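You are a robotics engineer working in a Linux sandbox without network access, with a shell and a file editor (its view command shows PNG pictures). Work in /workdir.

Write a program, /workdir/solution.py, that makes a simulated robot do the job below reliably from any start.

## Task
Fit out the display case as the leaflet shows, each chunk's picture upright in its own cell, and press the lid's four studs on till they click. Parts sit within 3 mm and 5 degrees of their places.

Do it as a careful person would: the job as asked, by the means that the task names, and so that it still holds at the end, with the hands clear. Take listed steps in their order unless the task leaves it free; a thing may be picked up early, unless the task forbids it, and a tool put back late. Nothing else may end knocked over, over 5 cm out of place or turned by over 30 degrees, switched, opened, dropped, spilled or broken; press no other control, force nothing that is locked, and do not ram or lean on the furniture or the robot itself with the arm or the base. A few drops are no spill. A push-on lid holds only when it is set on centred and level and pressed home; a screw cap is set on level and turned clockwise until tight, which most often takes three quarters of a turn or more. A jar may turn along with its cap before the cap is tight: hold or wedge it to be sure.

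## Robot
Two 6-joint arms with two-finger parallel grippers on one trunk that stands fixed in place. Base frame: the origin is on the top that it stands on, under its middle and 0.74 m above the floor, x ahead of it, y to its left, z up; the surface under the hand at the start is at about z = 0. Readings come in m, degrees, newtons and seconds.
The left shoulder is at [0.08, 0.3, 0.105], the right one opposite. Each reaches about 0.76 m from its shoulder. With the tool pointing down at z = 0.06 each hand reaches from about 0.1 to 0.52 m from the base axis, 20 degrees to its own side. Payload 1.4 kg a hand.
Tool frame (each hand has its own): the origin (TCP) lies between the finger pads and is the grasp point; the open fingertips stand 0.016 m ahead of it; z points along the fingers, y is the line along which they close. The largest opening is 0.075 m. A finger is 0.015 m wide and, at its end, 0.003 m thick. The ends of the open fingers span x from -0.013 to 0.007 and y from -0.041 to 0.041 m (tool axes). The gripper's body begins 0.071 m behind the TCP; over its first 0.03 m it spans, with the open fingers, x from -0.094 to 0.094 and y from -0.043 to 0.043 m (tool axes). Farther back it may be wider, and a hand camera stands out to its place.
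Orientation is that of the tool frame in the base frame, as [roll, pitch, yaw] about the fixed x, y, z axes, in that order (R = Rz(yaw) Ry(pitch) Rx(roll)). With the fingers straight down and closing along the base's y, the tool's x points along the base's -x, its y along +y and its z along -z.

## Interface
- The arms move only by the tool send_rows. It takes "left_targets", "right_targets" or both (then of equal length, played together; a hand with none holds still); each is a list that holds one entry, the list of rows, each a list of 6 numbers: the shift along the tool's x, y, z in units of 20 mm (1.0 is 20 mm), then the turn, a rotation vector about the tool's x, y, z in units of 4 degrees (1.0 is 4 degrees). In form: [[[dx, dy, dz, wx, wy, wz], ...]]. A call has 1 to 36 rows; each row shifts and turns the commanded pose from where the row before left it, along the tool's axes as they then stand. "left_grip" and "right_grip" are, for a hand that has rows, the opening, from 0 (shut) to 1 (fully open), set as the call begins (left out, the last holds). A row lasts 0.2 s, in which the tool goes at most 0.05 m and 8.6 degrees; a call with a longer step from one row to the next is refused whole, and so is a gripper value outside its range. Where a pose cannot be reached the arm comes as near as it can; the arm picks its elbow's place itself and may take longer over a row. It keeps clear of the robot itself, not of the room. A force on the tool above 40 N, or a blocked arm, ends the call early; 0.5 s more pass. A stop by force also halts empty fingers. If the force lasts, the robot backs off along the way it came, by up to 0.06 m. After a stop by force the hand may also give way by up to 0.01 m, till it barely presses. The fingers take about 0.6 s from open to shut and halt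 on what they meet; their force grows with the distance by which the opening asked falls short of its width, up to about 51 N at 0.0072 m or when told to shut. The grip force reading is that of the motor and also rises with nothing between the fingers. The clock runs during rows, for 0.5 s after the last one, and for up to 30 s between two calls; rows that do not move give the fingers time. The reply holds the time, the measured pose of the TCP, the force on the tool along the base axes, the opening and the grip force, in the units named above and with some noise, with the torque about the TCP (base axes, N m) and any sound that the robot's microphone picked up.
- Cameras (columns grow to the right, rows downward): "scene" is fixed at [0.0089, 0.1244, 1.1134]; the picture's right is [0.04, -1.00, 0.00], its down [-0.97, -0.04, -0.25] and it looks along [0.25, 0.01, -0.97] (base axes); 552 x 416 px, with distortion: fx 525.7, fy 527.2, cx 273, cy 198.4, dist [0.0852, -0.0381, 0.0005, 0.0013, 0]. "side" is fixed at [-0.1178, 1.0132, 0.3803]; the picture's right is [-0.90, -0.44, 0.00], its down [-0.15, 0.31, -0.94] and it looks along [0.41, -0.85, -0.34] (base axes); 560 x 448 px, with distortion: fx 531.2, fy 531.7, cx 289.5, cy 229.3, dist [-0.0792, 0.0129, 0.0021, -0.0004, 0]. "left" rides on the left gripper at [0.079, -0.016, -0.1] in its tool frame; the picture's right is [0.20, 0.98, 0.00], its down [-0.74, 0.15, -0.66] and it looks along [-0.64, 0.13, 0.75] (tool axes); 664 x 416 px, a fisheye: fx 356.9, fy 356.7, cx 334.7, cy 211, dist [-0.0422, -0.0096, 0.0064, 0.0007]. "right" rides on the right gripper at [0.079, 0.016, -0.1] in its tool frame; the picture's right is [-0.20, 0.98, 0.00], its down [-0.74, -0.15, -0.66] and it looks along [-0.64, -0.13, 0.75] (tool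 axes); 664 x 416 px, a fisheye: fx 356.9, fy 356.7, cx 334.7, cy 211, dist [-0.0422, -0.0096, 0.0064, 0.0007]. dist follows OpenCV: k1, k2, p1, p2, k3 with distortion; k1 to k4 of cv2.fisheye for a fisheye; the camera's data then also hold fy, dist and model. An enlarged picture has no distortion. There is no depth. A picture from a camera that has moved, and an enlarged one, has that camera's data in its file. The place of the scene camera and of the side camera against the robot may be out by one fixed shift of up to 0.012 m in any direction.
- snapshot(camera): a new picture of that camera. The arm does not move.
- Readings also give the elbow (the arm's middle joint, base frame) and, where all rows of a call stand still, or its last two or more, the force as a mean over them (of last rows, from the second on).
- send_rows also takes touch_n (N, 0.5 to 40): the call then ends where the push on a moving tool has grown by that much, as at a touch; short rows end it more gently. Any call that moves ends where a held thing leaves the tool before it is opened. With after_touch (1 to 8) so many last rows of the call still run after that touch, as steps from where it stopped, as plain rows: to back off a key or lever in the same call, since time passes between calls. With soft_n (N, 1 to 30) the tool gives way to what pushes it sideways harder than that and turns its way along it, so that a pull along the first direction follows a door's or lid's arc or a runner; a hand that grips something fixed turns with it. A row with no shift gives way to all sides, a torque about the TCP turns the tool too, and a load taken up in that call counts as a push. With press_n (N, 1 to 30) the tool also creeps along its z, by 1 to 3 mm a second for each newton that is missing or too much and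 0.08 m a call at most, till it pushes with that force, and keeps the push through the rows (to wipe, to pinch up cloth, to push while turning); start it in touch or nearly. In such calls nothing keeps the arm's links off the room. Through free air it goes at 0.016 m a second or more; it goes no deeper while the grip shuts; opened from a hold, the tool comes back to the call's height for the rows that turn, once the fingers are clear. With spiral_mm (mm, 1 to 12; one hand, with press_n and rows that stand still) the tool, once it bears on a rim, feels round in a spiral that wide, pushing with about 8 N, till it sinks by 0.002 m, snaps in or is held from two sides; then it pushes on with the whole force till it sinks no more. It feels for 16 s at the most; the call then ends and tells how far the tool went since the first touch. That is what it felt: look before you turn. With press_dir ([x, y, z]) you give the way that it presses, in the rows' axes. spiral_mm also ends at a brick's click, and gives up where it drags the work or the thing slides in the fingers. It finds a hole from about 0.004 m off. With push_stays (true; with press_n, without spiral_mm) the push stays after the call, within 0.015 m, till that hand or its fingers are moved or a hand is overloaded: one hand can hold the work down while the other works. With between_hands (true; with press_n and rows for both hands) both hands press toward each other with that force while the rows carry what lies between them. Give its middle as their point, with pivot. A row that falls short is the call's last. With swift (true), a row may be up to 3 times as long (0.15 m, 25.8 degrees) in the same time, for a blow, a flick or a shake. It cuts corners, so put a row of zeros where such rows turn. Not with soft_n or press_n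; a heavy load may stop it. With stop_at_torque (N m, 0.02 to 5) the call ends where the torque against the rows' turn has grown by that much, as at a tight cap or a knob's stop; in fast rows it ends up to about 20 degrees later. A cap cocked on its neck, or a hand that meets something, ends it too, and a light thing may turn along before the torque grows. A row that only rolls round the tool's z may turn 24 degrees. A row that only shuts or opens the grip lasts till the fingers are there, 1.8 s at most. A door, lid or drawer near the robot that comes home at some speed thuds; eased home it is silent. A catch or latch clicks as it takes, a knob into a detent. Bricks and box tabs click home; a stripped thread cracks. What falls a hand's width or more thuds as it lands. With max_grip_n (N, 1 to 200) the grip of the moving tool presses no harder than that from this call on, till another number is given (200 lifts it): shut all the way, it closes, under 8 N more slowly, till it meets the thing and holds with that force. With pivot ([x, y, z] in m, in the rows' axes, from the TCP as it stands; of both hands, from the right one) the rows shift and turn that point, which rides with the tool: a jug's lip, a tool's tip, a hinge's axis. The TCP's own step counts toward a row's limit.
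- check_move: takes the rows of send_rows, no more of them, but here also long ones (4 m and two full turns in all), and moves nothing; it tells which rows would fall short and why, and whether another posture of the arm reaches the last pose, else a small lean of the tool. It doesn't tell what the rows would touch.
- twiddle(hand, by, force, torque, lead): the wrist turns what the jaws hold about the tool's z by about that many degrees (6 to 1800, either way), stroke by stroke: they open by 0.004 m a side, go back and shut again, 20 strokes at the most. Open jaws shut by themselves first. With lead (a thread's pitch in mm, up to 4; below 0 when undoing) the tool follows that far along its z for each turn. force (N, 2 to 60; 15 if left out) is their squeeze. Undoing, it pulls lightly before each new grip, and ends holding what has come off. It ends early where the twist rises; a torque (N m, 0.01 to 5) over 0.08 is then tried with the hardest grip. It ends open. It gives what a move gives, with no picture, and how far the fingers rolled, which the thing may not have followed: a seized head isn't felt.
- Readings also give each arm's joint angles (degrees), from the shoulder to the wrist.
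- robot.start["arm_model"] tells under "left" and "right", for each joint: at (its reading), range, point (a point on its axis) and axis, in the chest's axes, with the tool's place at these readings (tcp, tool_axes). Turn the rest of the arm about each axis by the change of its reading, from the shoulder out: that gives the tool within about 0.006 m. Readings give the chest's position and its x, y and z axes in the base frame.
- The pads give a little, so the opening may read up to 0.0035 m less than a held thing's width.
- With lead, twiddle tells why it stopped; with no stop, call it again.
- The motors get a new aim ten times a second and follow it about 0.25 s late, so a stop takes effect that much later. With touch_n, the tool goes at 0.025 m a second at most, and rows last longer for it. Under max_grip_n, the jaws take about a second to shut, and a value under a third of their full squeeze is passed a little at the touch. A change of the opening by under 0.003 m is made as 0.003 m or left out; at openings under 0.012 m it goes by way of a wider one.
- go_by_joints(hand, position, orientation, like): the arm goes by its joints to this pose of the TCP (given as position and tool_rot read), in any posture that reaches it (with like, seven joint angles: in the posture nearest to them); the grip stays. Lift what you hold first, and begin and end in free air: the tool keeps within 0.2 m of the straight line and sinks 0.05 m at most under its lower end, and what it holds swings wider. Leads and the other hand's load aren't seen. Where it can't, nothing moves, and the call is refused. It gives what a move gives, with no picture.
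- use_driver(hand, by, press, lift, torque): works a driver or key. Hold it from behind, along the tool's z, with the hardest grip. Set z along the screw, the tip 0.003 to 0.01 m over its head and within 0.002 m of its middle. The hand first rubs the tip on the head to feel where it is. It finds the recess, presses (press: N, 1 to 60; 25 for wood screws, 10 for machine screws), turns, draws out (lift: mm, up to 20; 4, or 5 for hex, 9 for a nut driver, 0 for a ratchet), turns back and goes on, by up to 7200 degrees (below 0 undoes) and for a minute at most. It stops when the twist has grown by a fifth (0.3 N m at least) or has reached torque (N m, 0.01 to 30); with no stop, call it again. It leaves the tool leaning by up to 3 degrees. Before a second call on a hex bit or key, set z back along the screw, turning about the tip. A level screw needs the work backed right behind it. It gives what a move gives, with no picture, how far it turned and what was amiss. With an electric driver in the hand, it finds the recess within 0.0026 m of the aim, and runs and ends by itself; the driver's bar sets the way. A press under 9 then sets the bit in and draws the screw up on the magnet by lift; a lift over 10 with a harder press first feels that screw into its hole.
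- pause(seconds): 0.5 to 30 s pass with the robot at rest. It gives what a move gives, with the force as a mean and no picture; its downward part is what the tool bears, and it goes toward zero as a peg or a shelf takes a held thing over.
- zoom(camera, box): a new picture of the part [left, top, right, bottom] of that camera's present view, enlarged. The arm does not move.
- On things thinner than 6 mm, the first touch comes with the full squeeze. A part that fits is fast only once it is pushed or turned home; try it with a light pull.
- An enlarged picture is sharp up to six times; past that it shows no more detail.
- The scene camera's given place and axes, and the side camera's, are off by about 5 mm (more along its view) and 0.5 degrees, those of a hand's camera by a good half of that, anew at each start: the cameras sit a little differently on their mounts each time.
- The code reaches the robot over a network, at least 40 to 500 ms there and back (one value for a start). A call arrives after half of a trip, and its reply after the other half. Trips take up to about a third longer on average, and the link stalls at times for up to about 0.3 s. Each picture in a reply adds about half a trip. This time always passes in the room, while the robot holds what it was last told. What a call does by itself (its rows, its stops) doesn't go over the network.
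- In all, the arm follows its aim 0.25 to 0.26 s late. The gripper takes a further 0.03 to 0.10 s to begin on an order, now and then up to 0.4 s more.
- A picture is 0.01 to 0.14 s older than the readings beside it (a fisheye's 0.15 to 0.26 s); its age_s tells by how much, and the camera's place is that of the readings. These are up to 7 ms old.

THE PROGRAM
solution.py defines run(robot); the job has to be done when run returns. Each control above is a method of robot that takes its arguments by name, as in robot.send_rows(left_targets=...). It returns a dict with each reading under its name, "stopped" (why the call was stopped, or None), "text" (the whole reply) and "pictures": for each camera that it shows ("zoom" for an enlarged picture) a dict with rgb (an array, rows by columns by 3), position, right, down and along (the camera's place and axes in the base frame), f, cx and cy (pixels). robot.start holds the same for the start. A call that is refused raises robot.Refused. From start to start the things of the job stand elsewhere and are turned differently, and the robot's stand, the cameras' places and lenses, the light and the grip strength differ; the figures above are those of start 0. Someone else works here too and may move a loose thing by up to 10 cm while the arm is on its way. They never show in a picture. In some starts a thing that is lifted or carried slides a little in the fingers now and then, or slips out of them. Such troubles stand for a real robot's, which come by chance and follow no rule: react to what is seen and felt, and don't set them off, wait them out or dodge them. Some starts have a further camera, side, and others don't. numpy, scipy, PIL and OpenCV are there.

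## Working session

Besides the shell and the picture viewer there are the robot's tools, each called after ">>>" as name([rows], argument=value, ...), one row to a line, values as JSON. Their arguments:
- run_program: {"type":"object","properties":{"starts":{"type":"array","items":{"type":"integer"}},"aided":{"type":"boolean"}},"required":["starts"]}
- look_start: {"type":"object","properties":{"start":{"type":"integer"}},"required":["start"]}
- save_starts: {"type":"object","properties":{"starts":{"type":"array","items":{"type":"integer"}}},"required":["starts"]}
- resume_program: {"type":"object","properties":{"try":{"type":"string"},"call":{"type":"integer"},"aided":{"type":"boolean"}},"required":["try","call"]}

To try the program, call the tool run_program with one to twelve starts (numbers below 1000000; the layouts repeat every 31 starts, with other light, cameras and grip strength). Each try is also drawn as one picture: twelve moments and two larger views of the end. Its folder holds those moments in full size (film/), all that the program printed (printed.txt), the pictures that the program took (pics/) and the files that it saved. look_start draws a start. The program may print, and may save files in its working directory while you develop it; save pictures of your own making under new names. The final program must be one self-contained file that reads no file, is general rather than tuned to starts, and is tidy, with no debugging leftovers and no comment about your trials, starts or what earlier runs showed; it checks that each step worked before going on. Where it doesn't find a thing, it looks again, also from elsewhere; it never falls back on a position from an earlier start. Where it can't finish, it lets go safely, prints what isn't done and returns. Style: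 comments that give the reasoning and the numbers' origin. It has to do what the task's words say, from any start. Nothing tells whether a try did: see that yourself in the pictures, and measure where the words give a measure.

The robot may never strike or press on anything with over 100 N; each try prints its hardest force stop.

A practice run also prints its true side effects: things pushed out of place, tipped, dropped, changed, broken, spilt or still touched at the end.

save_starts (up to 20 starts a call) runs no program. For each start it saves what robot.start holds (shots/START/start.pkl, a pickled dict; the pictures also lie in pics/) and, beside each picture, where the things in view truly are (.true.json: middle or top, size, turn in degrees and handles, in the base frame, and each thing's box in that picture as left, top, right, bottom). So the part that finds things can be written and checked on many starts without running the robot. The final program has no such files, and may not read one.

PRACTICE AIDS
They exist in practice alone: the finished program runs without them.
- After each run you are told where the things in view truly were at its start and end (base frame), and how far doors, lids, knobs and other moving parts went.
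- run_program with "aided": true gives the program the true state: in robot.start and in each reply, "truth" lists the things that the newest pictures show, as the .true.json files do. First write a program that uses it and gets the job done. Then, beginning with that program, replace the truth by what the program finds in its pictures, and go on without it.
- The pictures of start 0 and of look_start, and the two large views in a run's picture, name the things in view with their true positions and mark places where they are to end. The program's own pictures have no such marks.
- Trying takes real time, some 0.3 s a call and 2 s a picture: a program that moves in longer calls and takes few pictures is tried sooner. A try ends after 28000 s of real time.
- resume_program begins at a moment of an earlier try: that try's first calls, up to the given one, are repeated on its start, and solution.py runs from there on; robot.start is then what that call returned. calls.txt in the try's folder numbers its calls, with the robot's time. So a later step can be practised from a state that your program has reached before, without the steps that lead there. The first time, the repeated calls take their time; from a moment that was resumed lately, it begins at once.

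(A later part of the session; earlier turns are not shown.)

View /workdir/v/scene0.png

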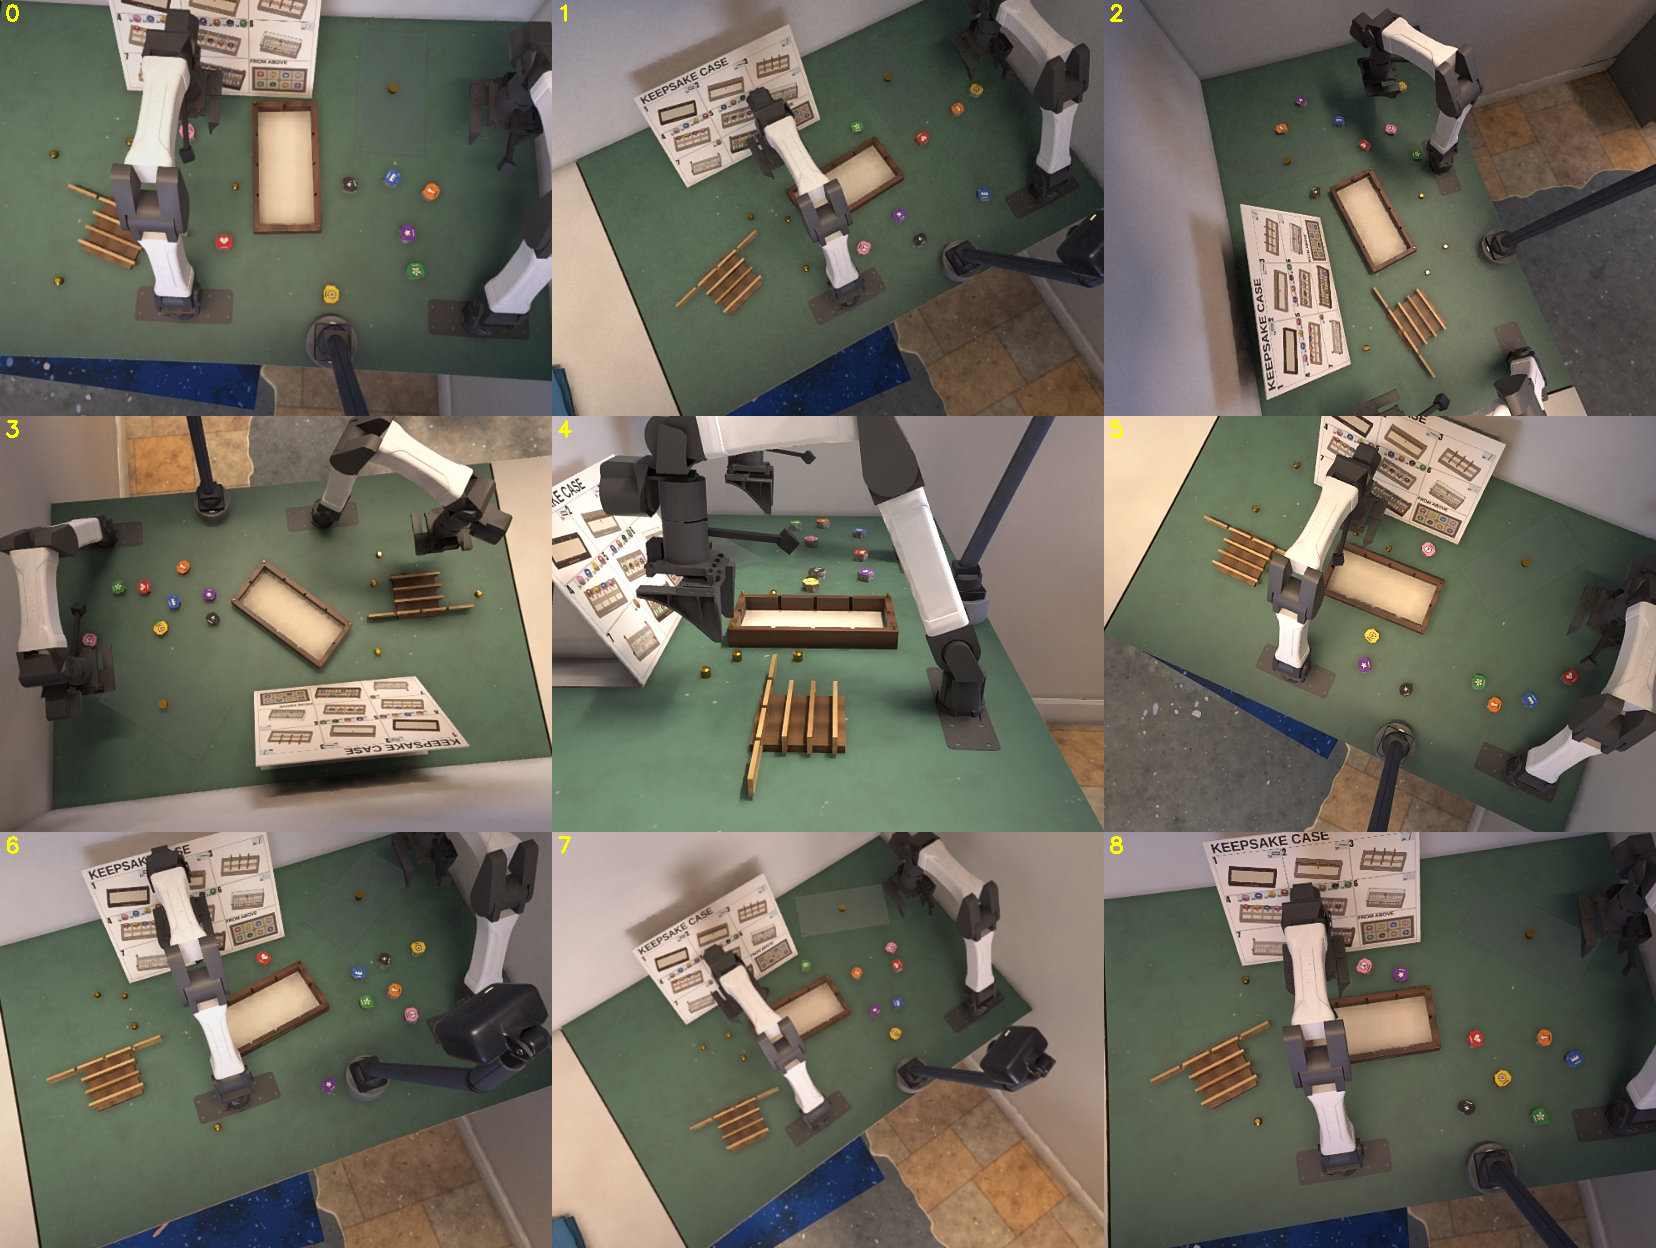

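View /workdir/v/scene1.png

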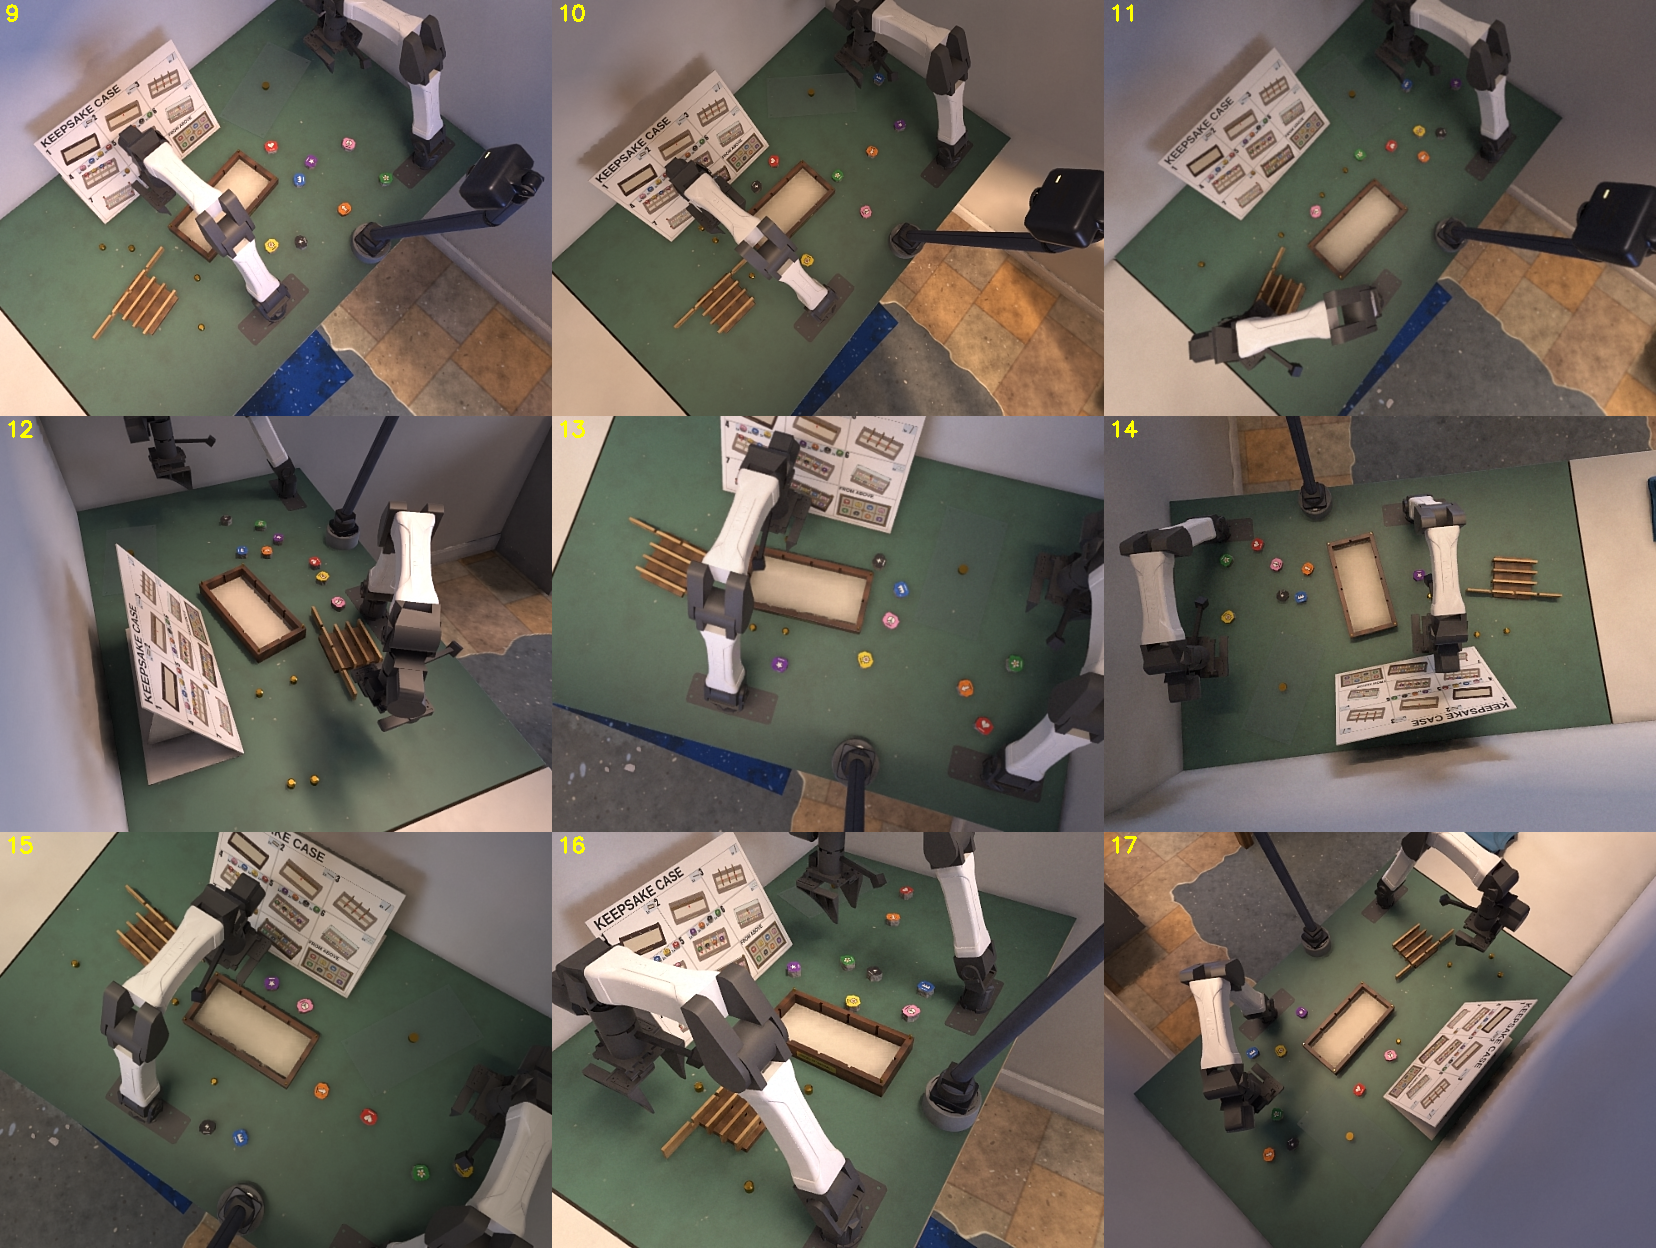

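View /workdir/v/scene2.png

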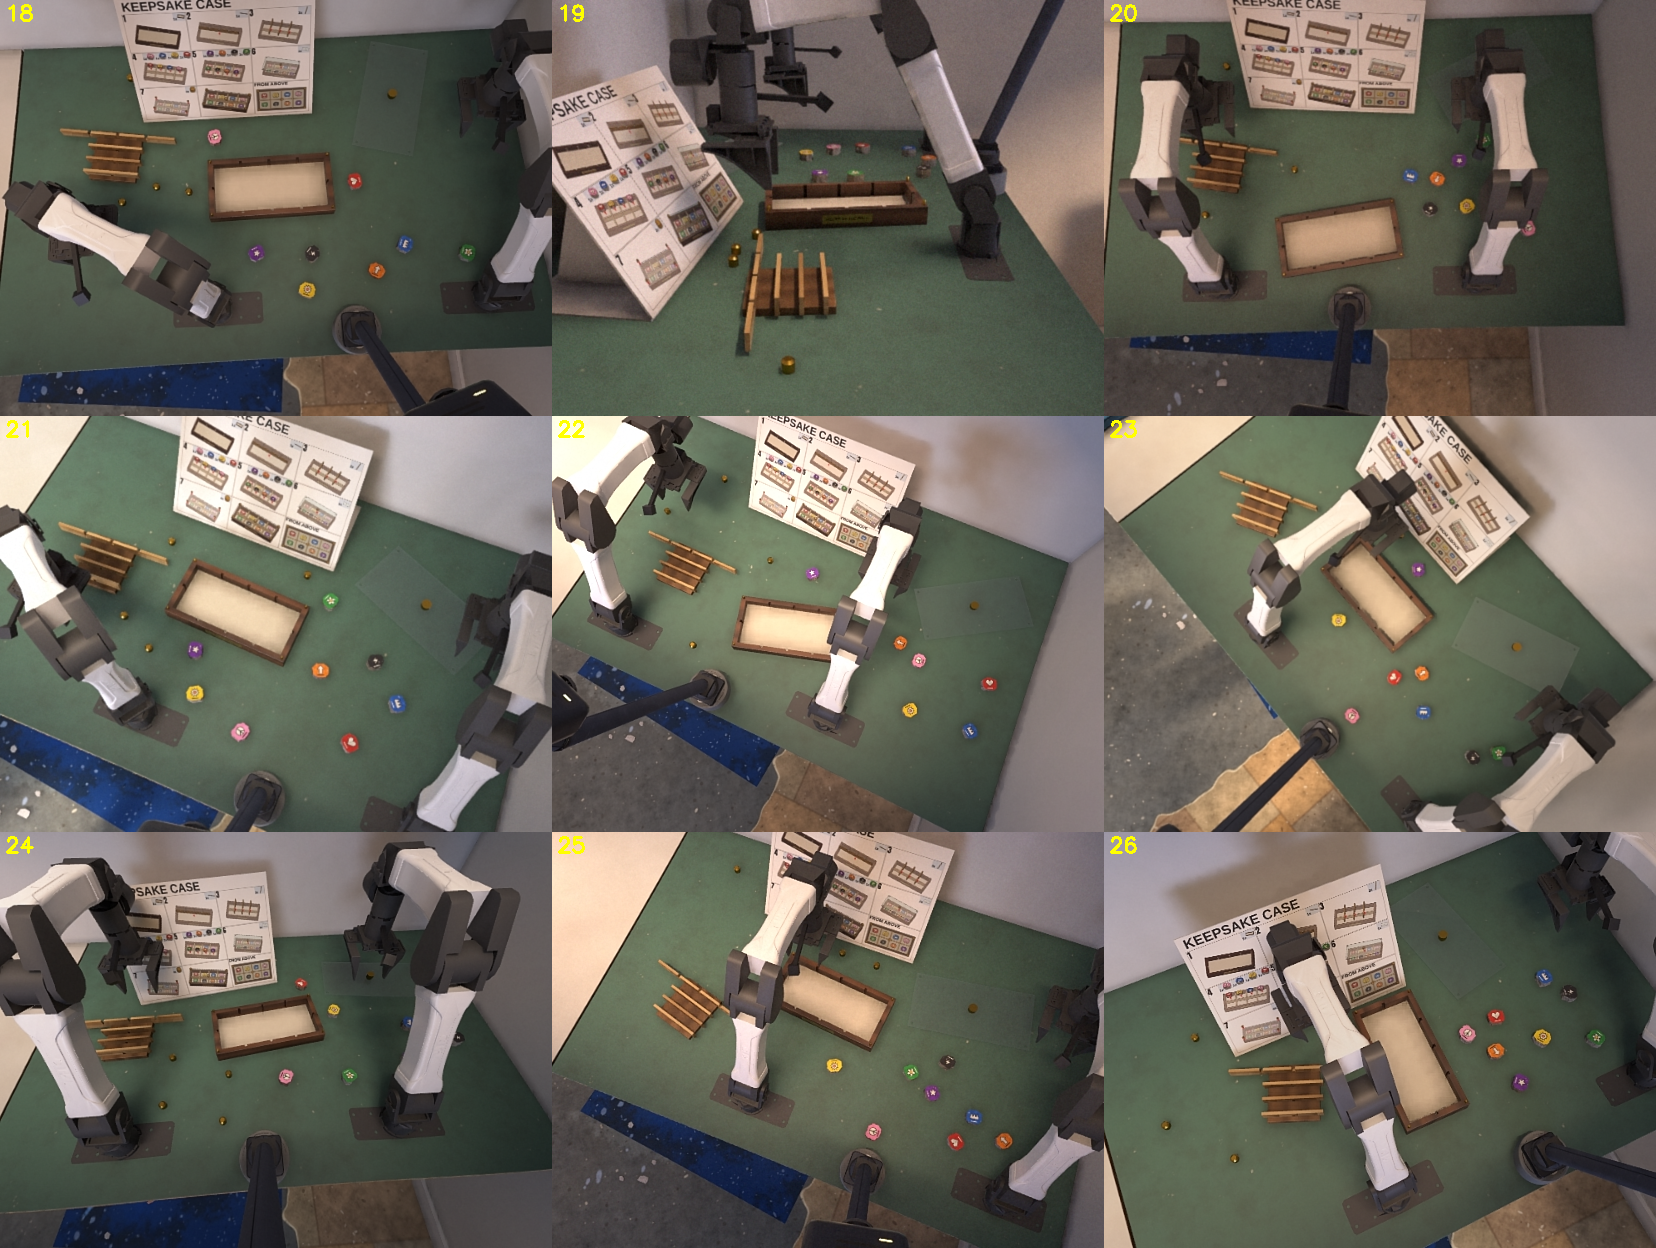

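```bash
cd /workdir && cat > tab.py <<'E'
import json,glob,pickle,numpy as np
def truth(s):
    T=[]
    for f in sorted(glob.glob(f'shots/{s}/pics/*.true.json')):
        for t in json.load(open(f))['things']:
            if not any(u['name']==t['name'] and u.get('centre')==t.get('centre') for u in T): T.append(t)
    return T
if __name__=='__main__':
  names=set()
  for s in range(31):
    T=truth(s); d=pickle.load(open(f'shots/{s}/start.pkl','rb'))
    names|={(t['name'],tuple(t.get('size',()))) for t in T}
    g=lambda n:[(t['centre'][0],t['centre'][1],t['yaw']) for t in T if t['name']==n]
    print(s,list(d['pictures']),'case',g('display case'),'long',g('long divider'),'lid',g('clear lid'),'studs',[x[:2] for x in g('press stud')])
    print('    L',d['left_position'],d['left_tool_rot'],'R',d['right_position'],d['right_tool_rot'],'cam',d['pictures']['scene']['position'],d['pictures']['scene']['f'],d['pictures']['left']['f'], d['pictures']['left']['rgb'].shape)
    print('    ',[(t['name'][:3],t['centre'][0],t['centre'][1]) for t in T if 'chunk' in t['name']])
  for n in sorted(names): print(n)
E
python3 tab.py
```

```text
0 ['scene', 'right', 'left', 'side'] case [(0.363, 0.103, -176.0)] long [(0.249, 0.432, -110.0)] lid [(0.559, -0.132, -2.0)] studs [(0.098, 0.561), (0.407, 0.451)]
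    L [0.3969, 0.2969, 0.1326] [-179.7, -0.1, -179.8] R [0.397, -0.2978, 0.131] [179.7, -0.2, 179.7] cam [0.0089 0.1244 1.1134] 525.7 356.9 (416, 664, 3)
     [('red', 0.191, 0.226), ('yel', 0.093, 0.0), ('blu', 0.348, -0.129), ('pin', 0.434, 0.325), ('gre', 0.15, -0.174), ('bla', 0.329, -0.037), ('ora', 0.321, -0.21), ('pur', 0.228, -0.159)]
1 ['scene', 'right', 'left', 'side'] case [(0.324, 0.163, 95.0)] long [(0.276, 0.564, -72.0)] lid [(0.557, -0.104, -175.0)] studs [(0.46, 0.257), (0.172, 0.362)]
    L [0.3975, 0.2974, 0.1328] [-179.7, -0.1, -179.8] R [0.3993, -0.2972, 0.1311] [179.7, 0.5, 179.7] cam [-0.1185  0.4422  1.4538] 557.9 356.9 (416, 664, 3)
     [('red', 0.346, -0.095), ('yel', 0.403, -0.307), ('blu', 0.127, -0.156), ('pin', 0.147, 0.204), ('gre', 0.461, 0.051), ('bla', 0.097, 0.061), ('ora', 0.376, -0.229), ('pur', 0.182, 0.075)]
2 ['scene', 'right', 'left', 'side'] case [(0.325, -0.19, 101.0)] long [(0.336, 0.135, -72.0)] lid [(0.529, -0.454, -177.0)] studs [(0.218, 0.009), (0.141, -0.047)]
    L [0.3991, 0.2975, 0.1338] [-179.7, 0.3, -179.8] R [0.1581, -0.5397, 0.1321] [-179.5, -0.4, 179.7] cam [0.3922 0.1078 1.1064] 368.6 356.9 (416, 664, 3)
     [('red', 0.277, -0.436), ('yel', 0.095, -0.608), ('blu', 0.333, -0.546), ('pin', 0.177, -0.464), ('gre', 0.125, -0.353), ('bla', 0.468, -0.327), ('ora', 0.521, -0.574), ('pur', 0.436, -0.656)]
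3 ['scene', 'right', 'left', 'side'] case [(0.329, 0.183, 47.0)] long [(0.358, 0.52, -90.0)] lid [(0.528, -0.166, -126.0)] studs [(0.45, 0.398), (0.324, 0.685)]
    L [0.1673, 0.5368, 0.1371] [179.5, -0.2, -179.7] R [0.3992, -0.2977, 0.1309] [179.7, 0.4, 179.7] cam [0.552  0.1051 1.2176] 457.3 356.9 (416, 664, 3)
     [('red', 0.217, -0.201), ('yel', 0.333, -0.162), ('blu', 0.266, -0.124), ('pin', 0.345, -0.345), ('gre', 0.212, -0.269), ('bla', 0.321, -0.025), ('ora', 0.173, -0.093), ('pur', 0.254, -0.03)]
4 ['scene', 'right', 'left', 'side'] case [(0.281, 0.072, 0.0)] long [(0.338, 0.357, -90.0)] lid [(0.559, -0.336, 129.0)] studs [(0.304, 0.182), (0.446, 0.234)]
    L [0.3979, 0.2974, 0.1331] [-179.7, 0.1, -179.7] R [0.3974, -0.2978, 0.1319] [179.9, -0.1, 179.4] cam [0.2538 0.9878 0.4966] 559.5 356.9 (416, 664, 3)
     [('red', 0.181, -0.285), ('yel', 0.294, -0.105), ('blu', 0.178, -0.457), ('pin', 0.304, -0.382), ('gre', 0.352, -0.516), ('bla', 0.283, -0.169), ('ora', 0.277, -0.536), ('pur', 0.174, -0.165)]
5 ['scene', 'right', 'left', 'side'] case [(0.342, 0.188, -88.0)] long [(0.322, 0.544, -91.0)] lid [(0.554, -0.128, 145.0)] studs [(0.403, 0.579), (0.449, 0.211)]
    L [0.3993, 0.2972, 0.1204] [-179.6, 0.4, -179.8] R [0.3994, -0.2971, 0.1309] [179.7, 0.4, 179.8] cam [0.0961 0.0858 1.2203] 476.1 356.9 (416, 664, 3)
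     [('red', 0.326, -0.333), ('yel', 0.218, 0.158), ('blu', 0.232, -0.264), ('pin', 0.486, 0.115), ('gre', 0.221, -0.134), ('bla', 0.129, 0.025), ('ora', 0.186, -0.188), ('pur', 0.143, 0.145)]
6 ['scene', 'right', 'left', 'side'] case [(0.24, 0.172, -79.0)] long [(0.246, 0.568, -86.0)] lid [(0.477, -0.178, -58.0)] studs [(0.007, 0.364), (0.403, 0.49)]
    L [0.3988, 0.2973, 0.1244] [-179.8, 0.3, -179.8] R [0.3982, -0.2974, 0.1311] [179.8, 0.1, 179.8] cam [-0.2479  0.3123  1.2192] 520.0 356.9 (416, 664, 3)
     [('red', 0.383, 0.125), ('yel', 0.279, -0.261), ('blu', 0.262, -0.089), ('pin', 0.113, -0.167), ('gre', 0.182, -0.077), ('bla', 0.276, -0.167), ('ora', 0.187, -0.156), ('pur', 0.013, 0.087)]
7 ['scene', 'right', 'left', 'side'] case [(0.348, 0.169, -94.0)] long [(0.221, 0.484, -100.0)] lid [(0.581, -0.163, 65.0)] studs [(0.44, 0.464), (0.428, 0.381)]
    L [0.3988, 0.2971, 0.1319] [-179.6, 0.2, -179.8] R [0.399, -0.2978, 0.1311] [179.7, 0.4, 179.8] cam [-0.1092  0.3984  1.5105] 502.8 356.9 (416, 664, 3)
     [('red', 0.311, -0.186), ('yel', 0.132, -0.041), ('blu', 0.206, -0.11), ('pin', 0.372, -0.208), ('gre', 0.481, 0.054), ('bla', 0.482, 0.216), ('ora', 0.364, -0.064), ('pur', 0.229, -0.036)]
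8 ['scene', 'right', 'left', 'side'] case [(0.338, 0.201, -90.0)] long [(0.334, 0.554, -70.0)] lid [(0.505, -0.2, 51.0)] studs [(0.495, 0.47), (0.17, 0.471)]
    L [0.3995, 0.2973, 0.1122] [-179.8, 0.4, -179.8] R [0.3981, -0.2977, 0.131] [179.6, 0.2, 179.7] cam [0.0346 0.2391 1.1926] 538.1 356.9 (416, 664, 3)
     [('red', 0.278, -0.027), ('yel', 0.182, -0.066), ('blu', 0.202, -0.229), ('pin', 0.485, 0.194), ('gre', 0.09, -0.126), ('bla', 0.131, 0.022), ('ora', 0.258, -0.176), ('pur', 0.452, 0.114)]
9 ['scene', 'right', 'left', 'side'] case [(0.352, 0.199, -83.0)] long [(0.346, 0.532, -78.0)] lid [(0.539, -0.143, -73.0)] studs [(0.437, 0.456), (0.255, 0.386)]
    L [0.3986, 0.2974, 0.1321] [-179.7, 0.2, -179.8] R [0.3963, -0.2973, 0.1313] [179.5, -0.2, 179.9] cam [-0.1191  0.4929  1.4729] 568.7 356.9 (416, 664, 3)
     [('red', 0.387, -0.015), ('yel', 0.18, 0.19), ('blu', 0.26, 0.002), ('pin', 0.238, -0.177), ('gre', 0.094, -0.17), ('bla', 0.132, 0.127), ('ora', 0.114, -0.024), ('pur', 0.276, -0.061)]
10 ['scene', 'right', 'left', 'side'] case [(0.338, 0.161, -93.0)] long [(0.328, 0.471, -93.0)] lid [(0.546, -0.193, 45.0)] studs [(0.23, 0.283), (0.433, 0.37)]
    L [0.3994, 0.2971, 0.114] [-179.7, 0.4, -179.8] R [0.3978, -0.298, 0.1312] [179.7, 0.1, -179.9] cam [0.0241 0.3233 1.1896] 392.6 356.9 (416, 664, 3)
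     [('red', 0.473, 0.069), ('yel', 0.184, 0.235), ('blu', 0.409, -0.384), ('pin', 0.146, 0.007), ('gre', 0.287, -0.026), ('bla', 0.457, 0.167), ('ora', 0.257, -0.161), ('pur', 0.248, -0.293)]
11 ['scene', 'right', 'left', 'side'] case [(0.231, 0.161, -94.0)] long [(0.328, 0.48, -73.0)] lid [(0.538, -0.172, 168.0)] studs [(0.404, 0.326), (0.528, 0.539)]
    L [0.1986, 0.5232, 0.1321] [179.5, 0.0, -179.7] R [0.3982, -0.2976, 0.1307] [179.8, 0.2, 179.7] cam [0.0553 0.2635 1.1553] 370.8 356.9 (416, 664, 3)
     [('red', 0.321, -0.113), ('yel', 0.283, -0.21), ('blu', 0.418, -0.315), ('pin', 0.368, 0.205), ('gre', 0.382, -0.025), ('bla', 0.224, -0.25), ('ora', 0.218, -0.148), ('pur', 0.293, -0.42)]
12 ['scene', 'right', 'left', 'side'] case [(0.367, 0.193, -76.0)] long [(0.227, 0.39, -95.0)] lid [(0.622, -0.146, -100.0)] studs [(0.397, 0.658), (0.43, 0.434)]
    L [0.1872, 0.6265, 0.1173] [179.6, -0.4, -179.9] R [0.3989, -0.2971, 0.1309] [179.7, 0.3, 179.7] cam [0.603  0.9706 0.8837] 450.9 356.9 (416, 664, 3)
     [('red', 0.129, 0.079), ('yel', 0.135, 0.146), ('blu', 0.31, -0.043), ('pin', 0.139, 0.251), ('gre', 0.214, -0.148), ('bla', 0.308, -0.214), ('ora', 0.241, -0.017), ('pur', 0.186, -0.063)]
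13 ['scene', 'right', 'left', 'side'] case [(0.343, 0.207, -88.0)] long [(0.369, 0.514, -101.0)] lid [(0.485, -0.135, -3.0)] studs [(0.486, 0.375), (0.452, 0.282)]
    L [0.3991, 0.2977, 0.1211] [-179.7, 0.4, -179.8] R [0.3989, -0.2977, 0.1308] [179.8, 0.3, 179.7] cam [0.0671 0.0916 1.1495] 496.8 356.9 (416, 664, 3)
     [('red', 0.151, -0.252), ('yel', 0.221, 0.032), ('blu', 0.401, -0.007), ('pin', 0.323, -0.002), ('gre', 0.302, -0.293), ('bla', 0.455, 0.058), ('ora', 0.219, -0.197), ('pur', 0.16, 0.217)]
14 ['scene', 'right', 'left', 'side'] case [(0.272, 0.114, -171.0)] long [(0.344, 0.558, -100.0)] lid [(0.546, -0.145, 155.0)] studs [(0.325, 0.315), (0.425, 0.266)]
    L [0.3992, 0.2974, 0.1198] [-179.7, 0.4, -179.8] R [0.3988, -0.2982, 0.131] [179.6, 0.4, -179.5] cam [0.4971 0.1367 1.2341] 405.6 356.9 (416, 664, 3)
     [('red', 0.116, -0.187), ('yel', 0.325, -0.289), ('blu', 0.288, -0.071), ('pin', 0.182, -0.135), ('gre', 0.153, -0.283), ('bla', 0.277, -0.126), ('ora', 0.204, -0.044), ('pur', 0.259, 0.29)]
15 ['scene', 'right', 'left', 'side'] case [(0.34, 0.2, -90.0)] long [(0.45, 0.526, -101.0)] lid [(0.529, -0.13, -29.0)] studs [(0.248, 0.653), (0.456, 0.325)]
    L [0.3971, 0.2974, 0.1328] [-179.8, -0.2, -179.7] R [0.3978, -0.2975, 0.1311] [179.8, 0.0, 179.8] cam [0.1469 0.0082 1.1507] 489.5 356.9 (416, 664, 3)
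     [('red', 0.315, -0.134), ('yel', 0.334, -0.36), ('blu', 0.12, 0.083), ('pin', 0.459, 0.124), ('gre', 0.274, -0.287), ('bla', 0.099, 0.159), ('ora', 0.308, -0.016), ('pur', 0.464, 0.222)]
16 ['scene', 'right', 'left', 'side'] case [(0.266, -0.027, -179.0)] long [(0.376, 0.216, -91.0)] lid [(0.572, -0.546, 70.0)] studs [(0.222, 0.323), (0.429, 0.207)]
    L [0.3995, 0.2975, 0.12] [-179.7, 0.5, -179.8] R [0.3978, -0.2975, 0.1311] [179.7, 0.0, 179.8] cam [-0.1068  0.6265  0.8352] 532.6 356.9 (416, 664, 3)
     [('red', 0.38, -0.613), ('yel', 0.288, -0.147), ('blu', 0.17, -0.274), ('pin', 0.166, -0.185), ('gre', 0.368, -0.265), ('bla', 0.296, -0.262), ('ora', 0.355, -0.48), ('pur', 0.465, -0.177)]
17 ['scene', 'right', 'left', 'side'] case [(0.303, -0.155, 91.0)] long [(0.318, 0.217, -97.0)] lid [(0.535, -0.403, 2.0)] studs [(0.453, -0.083), (0.56, 0.331)]
    L [0.3971, 0.2966, 0.1322] [-179.6, -0.2, -179.8] R [0.2439, -0.4897, 0.1312] [-179.8, -0.3, 179.7] cam [ 0.6039 -0.3705  1.0978] 344.4 356.9 (416, 664, 3)
     [('red', 0.463, -0.284), ('yel', 0.192, -0.359), ('blu', 0.129, -0.422), ('pin', 0.465, -0.138), ('gre', 0.327, -0.501), ('bla', 0.422, -0.529), ('ora', 0.393, -0.592), ('pur', 0.147, -0.222)]
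18 ['scene', 'right', 'left', 'side'] case [(0.336, 0.169, 91.0)] long [(0.483, 0.53, -98.0)] lid [(0.565, -0.148, -15.0)] studs [(0.354, 0.442), (0.32, 0.521)]
    L [0.1588, 0.5393, 0.1317] [179.7, -0.3, -179.8] R [0.399, -0.2974, 0.1307] [179.7, 0.3, 179.9] cam [-0.0515  0.1867  1.1677] 508.3 356.9 (416, 664, 3)
     [('red', 0.341, -0.033), ('yel', 0.091, 0.099), ('blu', 0.183, -0.132), ('pin', 0.472, 0.3), ('gre', 0.158, -0.268), ('bla', 0.173, 0.081), ('ora', 0.127, -0.06), ('pur', 0.18, 0.209)]
19 ['scene', 'right', 'left', 'side'] case [(0.287, 0.152, -171.0)] long [(0.399, 0.464, -84.0)] lid [(0.581, -0.206, 72.0)] studs [(0.454, 0.336), (0.45, 0.376)]
    L [0.3988, 0.2973, 0.1258] [-179.7, 0.3, -179.8] R [0.3993, -0.2976, 0.1309] [179.8, 0.4, 179.7] cam [0.2552 1.158  0.4181] 568.7 356.9 (416, 664, 3)
     [('red', 0.249, -0.258), ('yel', 0.387, -0.187), ('blu', 0.132, -0.238), ('pin', 0.323, -0.242), ('gre', 0.265, -0.034), ('bla', 0.111, -0.078), ('ora', 0.092, -0.158), ('pur', 0.343, -0.032)]
20 ['scene', 'right', 'left', 'side'] case [(0.166, 0.024, 98.0)] long [(0.402, 0.313, -99.0)] lid [(0.58, -0.367, -63.0)] studs [(0.619, 0.312), (0.343, 0.136), (0.233, 0.352)]
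    L [0.3978, 0.2974, 0.1317] [-179.7, 0.0, -179.7] R [0.3982, -0.2973, 0.131] [179.7, 0.1, 179.7] cam [ 0.0432 -0.0573  1.2391] 497.7 356.9 (416, 664, 3)
     [('yel', 0.239, -0.29), ('blu', 0.318, -0.154), ('pin', 0.182, -0.434), ('gre', 0.406, -0.342), ('bla', 0.234, -0.199), ('ora', 0.309, -0.22), ('pur', 0.355, -0.277)]
21 ['scene', 'right', 'left', 'side'] case [(0.35, 0.204, -92.0)] long [(0.393, 0.543, -88.0)] lid [(0.528, -0.184, -114.0)] studs [(0.197, 0.352), (0.457, 0.424)]
    L [0.1584, 0.539, 0.1237] [179.8, -0.3, -179.8] R [0.3991, -0.2987, 0.1309] [-179.9, 0.4, 179.6] cam [-0.0736 -0.0491  1.2213] 568.7 356.9 (416, 664, 3)
     [('red', 0.172, -0.129), ('yel', 0.142, 0.211), ('blu', 0.288, -0.194), ('pin', 0.105, 0.088), ('gre', 0.455, 0.019), ('bla', 0.358, -0.122), ('ora', 0.293, -0.019), ('pur', 0.231, 0.253)]
22 ['scene', 'right', 'left', 'side'] case [(0.233, -0.118, 107.0)] long [(0.32, 0.235, -90.0)] lid [(0.506, -0.544, 122.0)] studs [(0.087, 0.103), (0.577, 0.275)]
    L [0.3965, 0.2973, 0.132] [-179.7, -0.3, -179.7] R [0.3991, -0.2975, 0.1308] [179.7, 0.3, 179.7] cam [-0.0349 -0.3427  1.2082] 452.9 356.9 (416, 664, 3)
     [('red', 0.319, -0.649), ('yel', 0.169, -0.488), ('blu', 0.187, -0.642), ('pin', 0.3, -0.463), ('gre', 0.52, -0.304), ('bla', 0.403, -0.263), ('ora', 0.323, -0.4), ('pur', 0.407, -0.1)]
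23 ['scene', 'right', 'left', 'side'] case [(0.351, 0.188, -90.0)] long [(0.312, 0.588, -61.0)] lid [(0.536, -0.155, -68.0)] studs [(0.158, 0.344), (0.435, 0.372)]
    L [0.3978, 0.2973, 0.1317] [-179.7, 0.0, -179.7] R [0.3978, -0.2976, 0.1312] [179.7, 0.1, 179.7] cam [0.2186 0.0395 1.278 ] 480.5 356.9 (416, 664, 3)
     [('red', 0.243, -0.008), ('yel', 0.23, 0.2), ('blu', 0.241, -0.124), ('pin', 0.097, -0.01), ('gre', 0.32, -0.322), ('bla', 0.264, -0.289), ('ora', 0.305, -0.047), ('pur', 0.478, 0.165)]
24 ['scene', 'right', 'left', 'side'] case [(0.333, -0.023, 99.0)] long [(0.371, 0.352, -88.0)] lid [(0.509, -0.366, 84.0)] studs [(0.084, 0.091), (0.255, 0.228)]
    L [0.3999, 0.2971, 0.1183] [-179.7, 0.5, -179.8] R [0.3995, -0.2971, 0.1309] [179.7, 0.4, 179.8] cam [-0.0803 -0.0053  0.6206] 255.5 356.9 (416, 664, 3)
     [('red', 0.49, -0.141), ('yel', 0.376, -0.223), ('blu', 0.318, -0.421), ('pin', 0.176, -0.061), ('gre', 0.17, -0.219), ('bla', 0.261, -0.528), ('ora', 0.391, -0.565), ('pur', 0.211, -0.384)]
25 ['scene', 'right', 'left', 'side'] case [(0.359, 0.214, -95.0)] long [(0.262, 0.529, -106.0)] lid [(0.468, -0.124, -81.0)] studs [(0.634, 0.599), (0.501, 0.328)]
    L [0.399, 0.2969, 0.1313] [-179.7, 0.2, -179.7] R [0.3992, -0.2979, 0.1307] [179.8, 0.4, 180.0] cam [-0.0637  0.0564  1.1604] 480.5 356.9 (416, 664, 3)
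     [('red', 0.141, -0.176), ('yel', 0.206, 0.145), ('blu', 0.211, -0.2), ('pin', 0.093, 0.005), ('gre', 0.259, -0.033), ('bla', 0.315, -0.107), ('ora', 0.184, -0.276), ('pur', 0.229, -0.094)]
26 ['scene', 'right', 'left', 'side'] case [(0.301, 0.147, -1.0)] long [(0.384, 0.382, -113.0)] lid [(0.546, -0.068, 11.0)] studs [(0.264, 0.561), (0.28, 0.297)]
    L [0.3977, 0.2973, 0.1319] [-179.7, 0.0, -179.8] R [0.3981, -0.2976, 0.131] [179.7, 0.3, 179.7] cam [-0.011   0.3674  1.1174] 531.4 356.9 (416, 664, 3)
     [('red', 0.307, -0.077), ('yel', 0.221, -0.145), ('blu', 0.347, -0.229), ('pin', 0.299, 0.001), ('gre', 0.171, -0.251), ('bla', 0.29, -0.259), ('ora', 0.236, -0.036), ('pur', 0.152, -0.048)]
27 ['scene', 'right', 'left', 'side'] case [(0.306, 0.116, 9.0)] long [(0.319, 0.394, -73.0)] lid [(0.56, -0.318, -72.0)] studs [(0.464, 0.607), (0.389, 0.431)]
    L [0.3985, 0.2971, 0.1321] [-179.7, 0.2, -179.8] R [0.3988, -0.2975, 0.131] [179.8, 0.3, 179.7] cam [0.0656 0.5239 1.5199] 552.2 356.9 (416, 664, 3)
     [('red', 0.252, -0.109), ('yel', 0.398, -0.308), ('blu', 0.207, -0.034), ('pin', 0.438, -0.084), ('gre', 0.084, -0.121), ('bla', 0.156, -0.269), ('ora', 0.194, -0.205), ('pur', 0.346, -0.138)]
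28 ['scene', 'right', 'left', 'side'] case [(0.338, 0.2, -90.0)] long [(0.318, 0.584, -67.0)] lid [(0.576, -0.123, -92.0)] studs [(0.444, 0.364), (0.287, 0.412)]
    L [0.3986, 0.2974, 0.1316] [-179.7, 0.2, -179.7] R [0.3969, -0.2974, 0.1311] [179.7, -0.2, 179.7] cam [0.3306 0.1178 1.2262] 342.3 356.9 (416, 664, 3)
     [('red', 0.132, 0.081), ('yel', 0.268, -0.153), ('blu', 0.338, 0.0), ('pin', 0.227, 0.299), ('gre', 0.436, -0.175), ('bla', 0.101, -0.179), ('ora', 0.299, -0.085), ('pur', 0.484, 0.103)]
29 ['scene', 'right', 'left', 'side'] case [(0.351, 0.208, -87.0)] long [(0.425, 0.555, -95.0)] lid [(0.556, -0.083, -10.0)] studs [(0.365, 0.444), (0.245, 0.332)]
    L [0.1583, 0.5399, 0.134] [179.5, -0.4, -179.8] R [0.3982, -0.297, 0.1312] [179.6, 0.3, 179.7] cam [-0.0894  0.0172  0.6134] 266.3 356.9 (416, 664, 3)
     [('red', 0.451, -0.232), ('yel', 0.215, 0.075), ('blu', 0.167, -0.106), ('pin', 0.475, 0.151), ('gre', 0.148, -0.176), ('bla', 0.205, -0.291), ('ora', 0.298, -0.275), ('pur', 0.328, -0.077)]
30 ['scene', 'right', 'left', 'side'] case [(0.345, 0.159, -87.0)] long [(0.359, 0.463, -68.0)] lid [(0.522, -0.188, 135.0)] studs [(0.452, 0.33), (0.498, 0.28)]
    L [0.3984, 0.2972, 0.1321] [-179.7, 0.2, -179.8] R [0.3965, -0.2982, 0.1313] [179.7, -0.2, -179.8] cam [-0.0795  0.0153  0.6229] 285.9 356.9 (416, 664, 3)
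     [('red', 0.176, -0.067), ('yel', 0.221, 0.178), ('blu', 0.215, -0.23), ('pin', 0.228, 0.0), ('gre', 0.121, 0.155), ('bla', 0.169, -0.18), ('ora', 0.204, 0.081), ('pur', 0.299, -0.038)]
('black painted chunk', (0.034, 0.03, 0.019))
('blue painted chunk', (0.034, 0.03, 0.019))
('clear lid', (0.298, 0.15, 0.023))
('display case', (0.292, 0.144, 0.047))
('green painted chunk', (0.034, 0.03, 0.019))
('long divider', (0.275, 0.006, 0.028))
('orange painted chunk', (0.034, 0.03, 0.019))
('pink painted chunk', (0.034, 0.03, 0.019))
('press stud', (0.016, 0.016, 0.016))
('purple painted chunk', (0.034, 0.03, 0.019))
('red painted chunk', (0.034, 0.03, 0.019))
('short divider', (0.127, 0.006, 0.028))
('yellow painted chunk', (0.034, 0.03, 0.019))
```

>>> look_start(start=18)

```text
clock: 0.0
left_position: [0.1588, 0.5393, 0.1317]
left_tool_rot: [179.7, -0.3, -179.8]
left_contact_force: [0.0, 0.1, -0.5]
left_ft_torque: [0.04, 0.0, -0.01]
left_finger_gap: 0.075
left_grip_force: 0.1
left_joint angles: [-59.0, 1.3, 0.0, 101.8, 76.8, 90.4, -58.8]
left_elbow: [0.073, 0.3219, 0.3691]
right_position: [0.399, -0.2974, 0.1307]
right_tool_rot: [179.7, 0.3, 179.9]
right_contact_force: [0.1, -0.2, -0.6]
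right_ft_torque: [0.0, -0.02, 0.0]
right_finger_gap: 0.075
right_grip_force: 0.0
right_joint angles: [0.2, 24.9, 0.0, 72.8, 82.0, 89.7, 0.3]
right_elbow: [0.191, -0.2989, 0.3451]
chest position: [-0.0002, 0.0, 0.1049]
chest axes: [[1.0, 0.0, 0.0], [0.0, 1.0, 0.0], [0.0, 0.0, 1.0]]
pictures: runs/003_start18/pics/000_scene.png, runs/003_start18/pics/000_right.png, runs/003_start18/pics/000_left.png, runs/003_start18/pics/000_side.png
```

View /workdir/runs/003_start18/pics/000_scene.png

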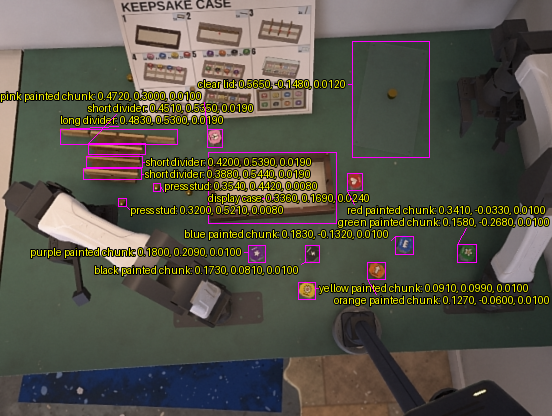

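```bash
cd /workdir && cat > solution.py <<'E'
import numpy as np, pickle
def run(robot):
    out=[]
    for box in ([110,0,330,130],[115,10,190,66],[175,5,255,60],[240,0,320,60],[120,45,200,100],[185,42,260,98],[245,40,320,96],[130,75,200,128],[190,72,260,125],[245,70,320,126],[195,130,345,240],[50,110,190,215],[340,30,450,165],[235,230,335,305],[345,225,485,300]):
        r=robot.zoom(camera='scene',box=box)
        print(r['text'])
        out.append(r['pictures'])
    print({k:v for k,v in out[0]['zoom'].items() if k!='rgb'}, out[0]['zoom']['rgb'].shape)
    print(robot.start.get('truth'))
    print(dir(robot))
E
```

```text
(no output)
```

>>> run_program(starts=[18], aided=true)

```text
start 18: the program ran to its end; ended at 2 s after 15 calls; force stops 0; side effects: none; picture: runs/004_start18/film.png
truly, at the start (base frame, m): display case middle [0.336, 0.169, 0.024], turned 91.0 degrees; long divider middle [0.483, 0.53, 0.019], turned -98.0 degrees; short divider middle [0.388, 0.544, 0.019], turned -98.0 degrees; short divider middle [0.42, 0.539, 0.019], turned -98.0 degrees; short divider middle [0.451, 0.535, 0.019], turned -98.0 degrees; red painted chunk middle [0.341, -0.033, 0.01], turned 11.0 degrees; yellow painted chunk middle [0.091, 0.099, 0.01], turned -111.0 degrees; blue painted chunk middle [0.183, -0.132, 0.01], turned 156.0 degrees; pink painted chunk middle [0.472, 0.3, 0.01], turned -165.0 degrees; green painted chunk middle [0.158, -0.268, 0.01], turned 157.0 degrees; black painted chunk middle [0.173, 0.081, 0.01], turned 136.0 degrees; orange painted chunk middle [0.127, -0.06, 0.01], turned -119.0 degrees; purple painted chunk middle [0.18, 0.209, 0.01], turned 114.0 degrees; clear lid middle [0.565, -0.148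, 0.012], turned -15.0 degrees; press stud middle [0.354, 0.442, 0.008], turned 70.0 degrees; press stud middle [0.32, 0.521, 0.008], turned 106.0 degrees
truly, at the end (base frame, m): display case middle [0.336, 0.169, 0.024], turned 91.0 degrees; long divider middle [0.483, 0.53, 0.019], turned -98.0 degrees; short divider middle [0.388, 0.544, 0.019], turned -98.0 degrees; short divider middle [0.42, 0.539, 0.019], turned -98.0 degrees; short divider middle [0.451, 0.535, 0.019], turned -98.0 degrees; red painted chunk middle [0.341, -0.033, 0.01], turned 11.0 degrees; yellow painted chunk middle [0.091, 0.099, 0.01], turned -111.0 degrees; blue painted chunk middle [0.183, -0.132, 0.01], turned 156.0 degrees; pink painted chunk middle [0.472, 0.3, 0.01], turned -165.0 degrees; green painted chunk middle [0.158, -0.268, 0.01], turned 157.0 degrees; black painted chunk middle [0.173, 0.081, 0.01], turned 136.0 degrees; orange painted chunk middle [0.127, -0.06, 0.01], turned -119.0 degrees; purple painted chunk middle [0.18, 0.209, 0.01], turned 114.0 degrees; clear lid middle [0.565, -0.148, 0.012], turned -15.0 degrees; press stud middle [0.354, 0.442, 0.008], turned 70.0 degrees; press stud middle [0.32, 0.521, 0.008], turned 106.0 degrees
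centre': [0.388, 0.544, 0.019], 'size': [0.127, 0.006, 0.028], 'yaw': -98.0, 'tilt': 0, 'foot_top_z': [0.005, 0.033]}, {'name': 'short divider', 'centre': [0.42, 0.539, 0.019], 'size': [0.127, 0.006, 0.028], 'yaw': -98.0, 'tilt': 0, 'foot_top_z': [0.005, 0.033]}, {'name': 'short divider', 'centre': [0.451, 0.535, 0.019], 'size': [0.127, 0.006, 0.028], 'yaw': -98.0, 'tilt': 0, 'foot_top_z': [0.005, 0.033]}, {'name': 'red painted chunk', 'centre': [0.341, -0.033, 0.01], 'size': [0.034, 0.03, 0.019], 'yaw': 11.0, 'tilt': 0, 'foot_top_z': [0.0, 0.019]}, {'name': 'yellow painted chunk', 'centre': [0.091, 0.099, 0.01], 'size': [0.034, 0.03, 0.019], 'yaw': -111.0, 'tilt': 0, 'foot_top_z': [0.0, 0.019]}, {'name': 'blue painted chunk', 'centre': [0.183, -0.132, 0.01], 'size': [0.034, 0.03, 0.019], 'yaw': 156.0, 'tilt': 0, 'foot_top_z': [0.0, 0.019]}, {'name': 'pink painted chunk', 'centre': [0.472, 0.3, 0.01], 'size': [0.034, 0.03, 0.019], 'yaw': -165.0, 'tilt': 0, 'foot_top_z': [0.0, 0.019]}, {'name': 'green painted chunk', 'centre': [0.158, -0.268, 0.01], 'size': [0.034, 0.03, 0.019], 'yaw': 157.0, 'tilt': 0, 'foot_top_z': [0.0, 0.019]}, {'name': 'black painted chunk', 'centre': [0.173, 0.081, 0.01], 'size': [0.034, 0.03, 0.019], 'yaw': 136.0, 'tilt': 0, 'foot_top_z': [0.0, 0.019]}, {'name': 'orange painted chunk', 'centre': [0.127, -0.06, 0.01], 'size': [0.034, 0.03, 0.019], 'yaw': -119.0, 'tilt': 0, 'foot_top_z': [0.0, 0.019]}, {'name': 'purple painted chunk', 'centre': [0.18, 0.209, 0.01], 'size': [0.034, 0.03, 0.019], 'yaw': 114.0, 'tilt': 0, 'foot_top_z': [0.0, 0.019]}, {'name': 'clear lid', 'centre': [0.565, -0.148, 0.012], 'size': [0.298, 0.15, 0.023], 'yaw': -15.0, 'tilt': 0, 'foot_top_z': [0.0, 0.023]}, {'name': 'press stud', 'centre': [0.354, 0.442, 0.008], 'size': [0.016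, 0.016, 0.016], 'yaw': 70.0, 'tilt': 0, 'foot_top_z': [0.0, 0.016]}, {'name': 'press stud', 'centre': [0.32, 0.521, 0.008], 'size': [0.016, 0.016, 0.016], 'yaw': 106.0, 'tilt': 0, 'foot_top_z': [0.0, 0.016]}]
['Refused', '__class__', '__copy__', '__deepcopy__', '__delattr__', '__dict__', '__dir__', '__doc__', '__eq__', '__firstlineno__', '__format__', '__ge__', '__getattr__', '__getattribute__', '__getstate__', '__gt__', '__hash__', '__init__', '__init_subclass__', '__le__', '__lt__', '__module__', '__ne__', '__new__', '__reduce__', '__reduce_ex__', '__repr__', '__setattr__', '__sizeof__', '__static_attributes__', '__str__', '__subclasshook__', '__weakref__', '_answer', '_n', 'start']
```

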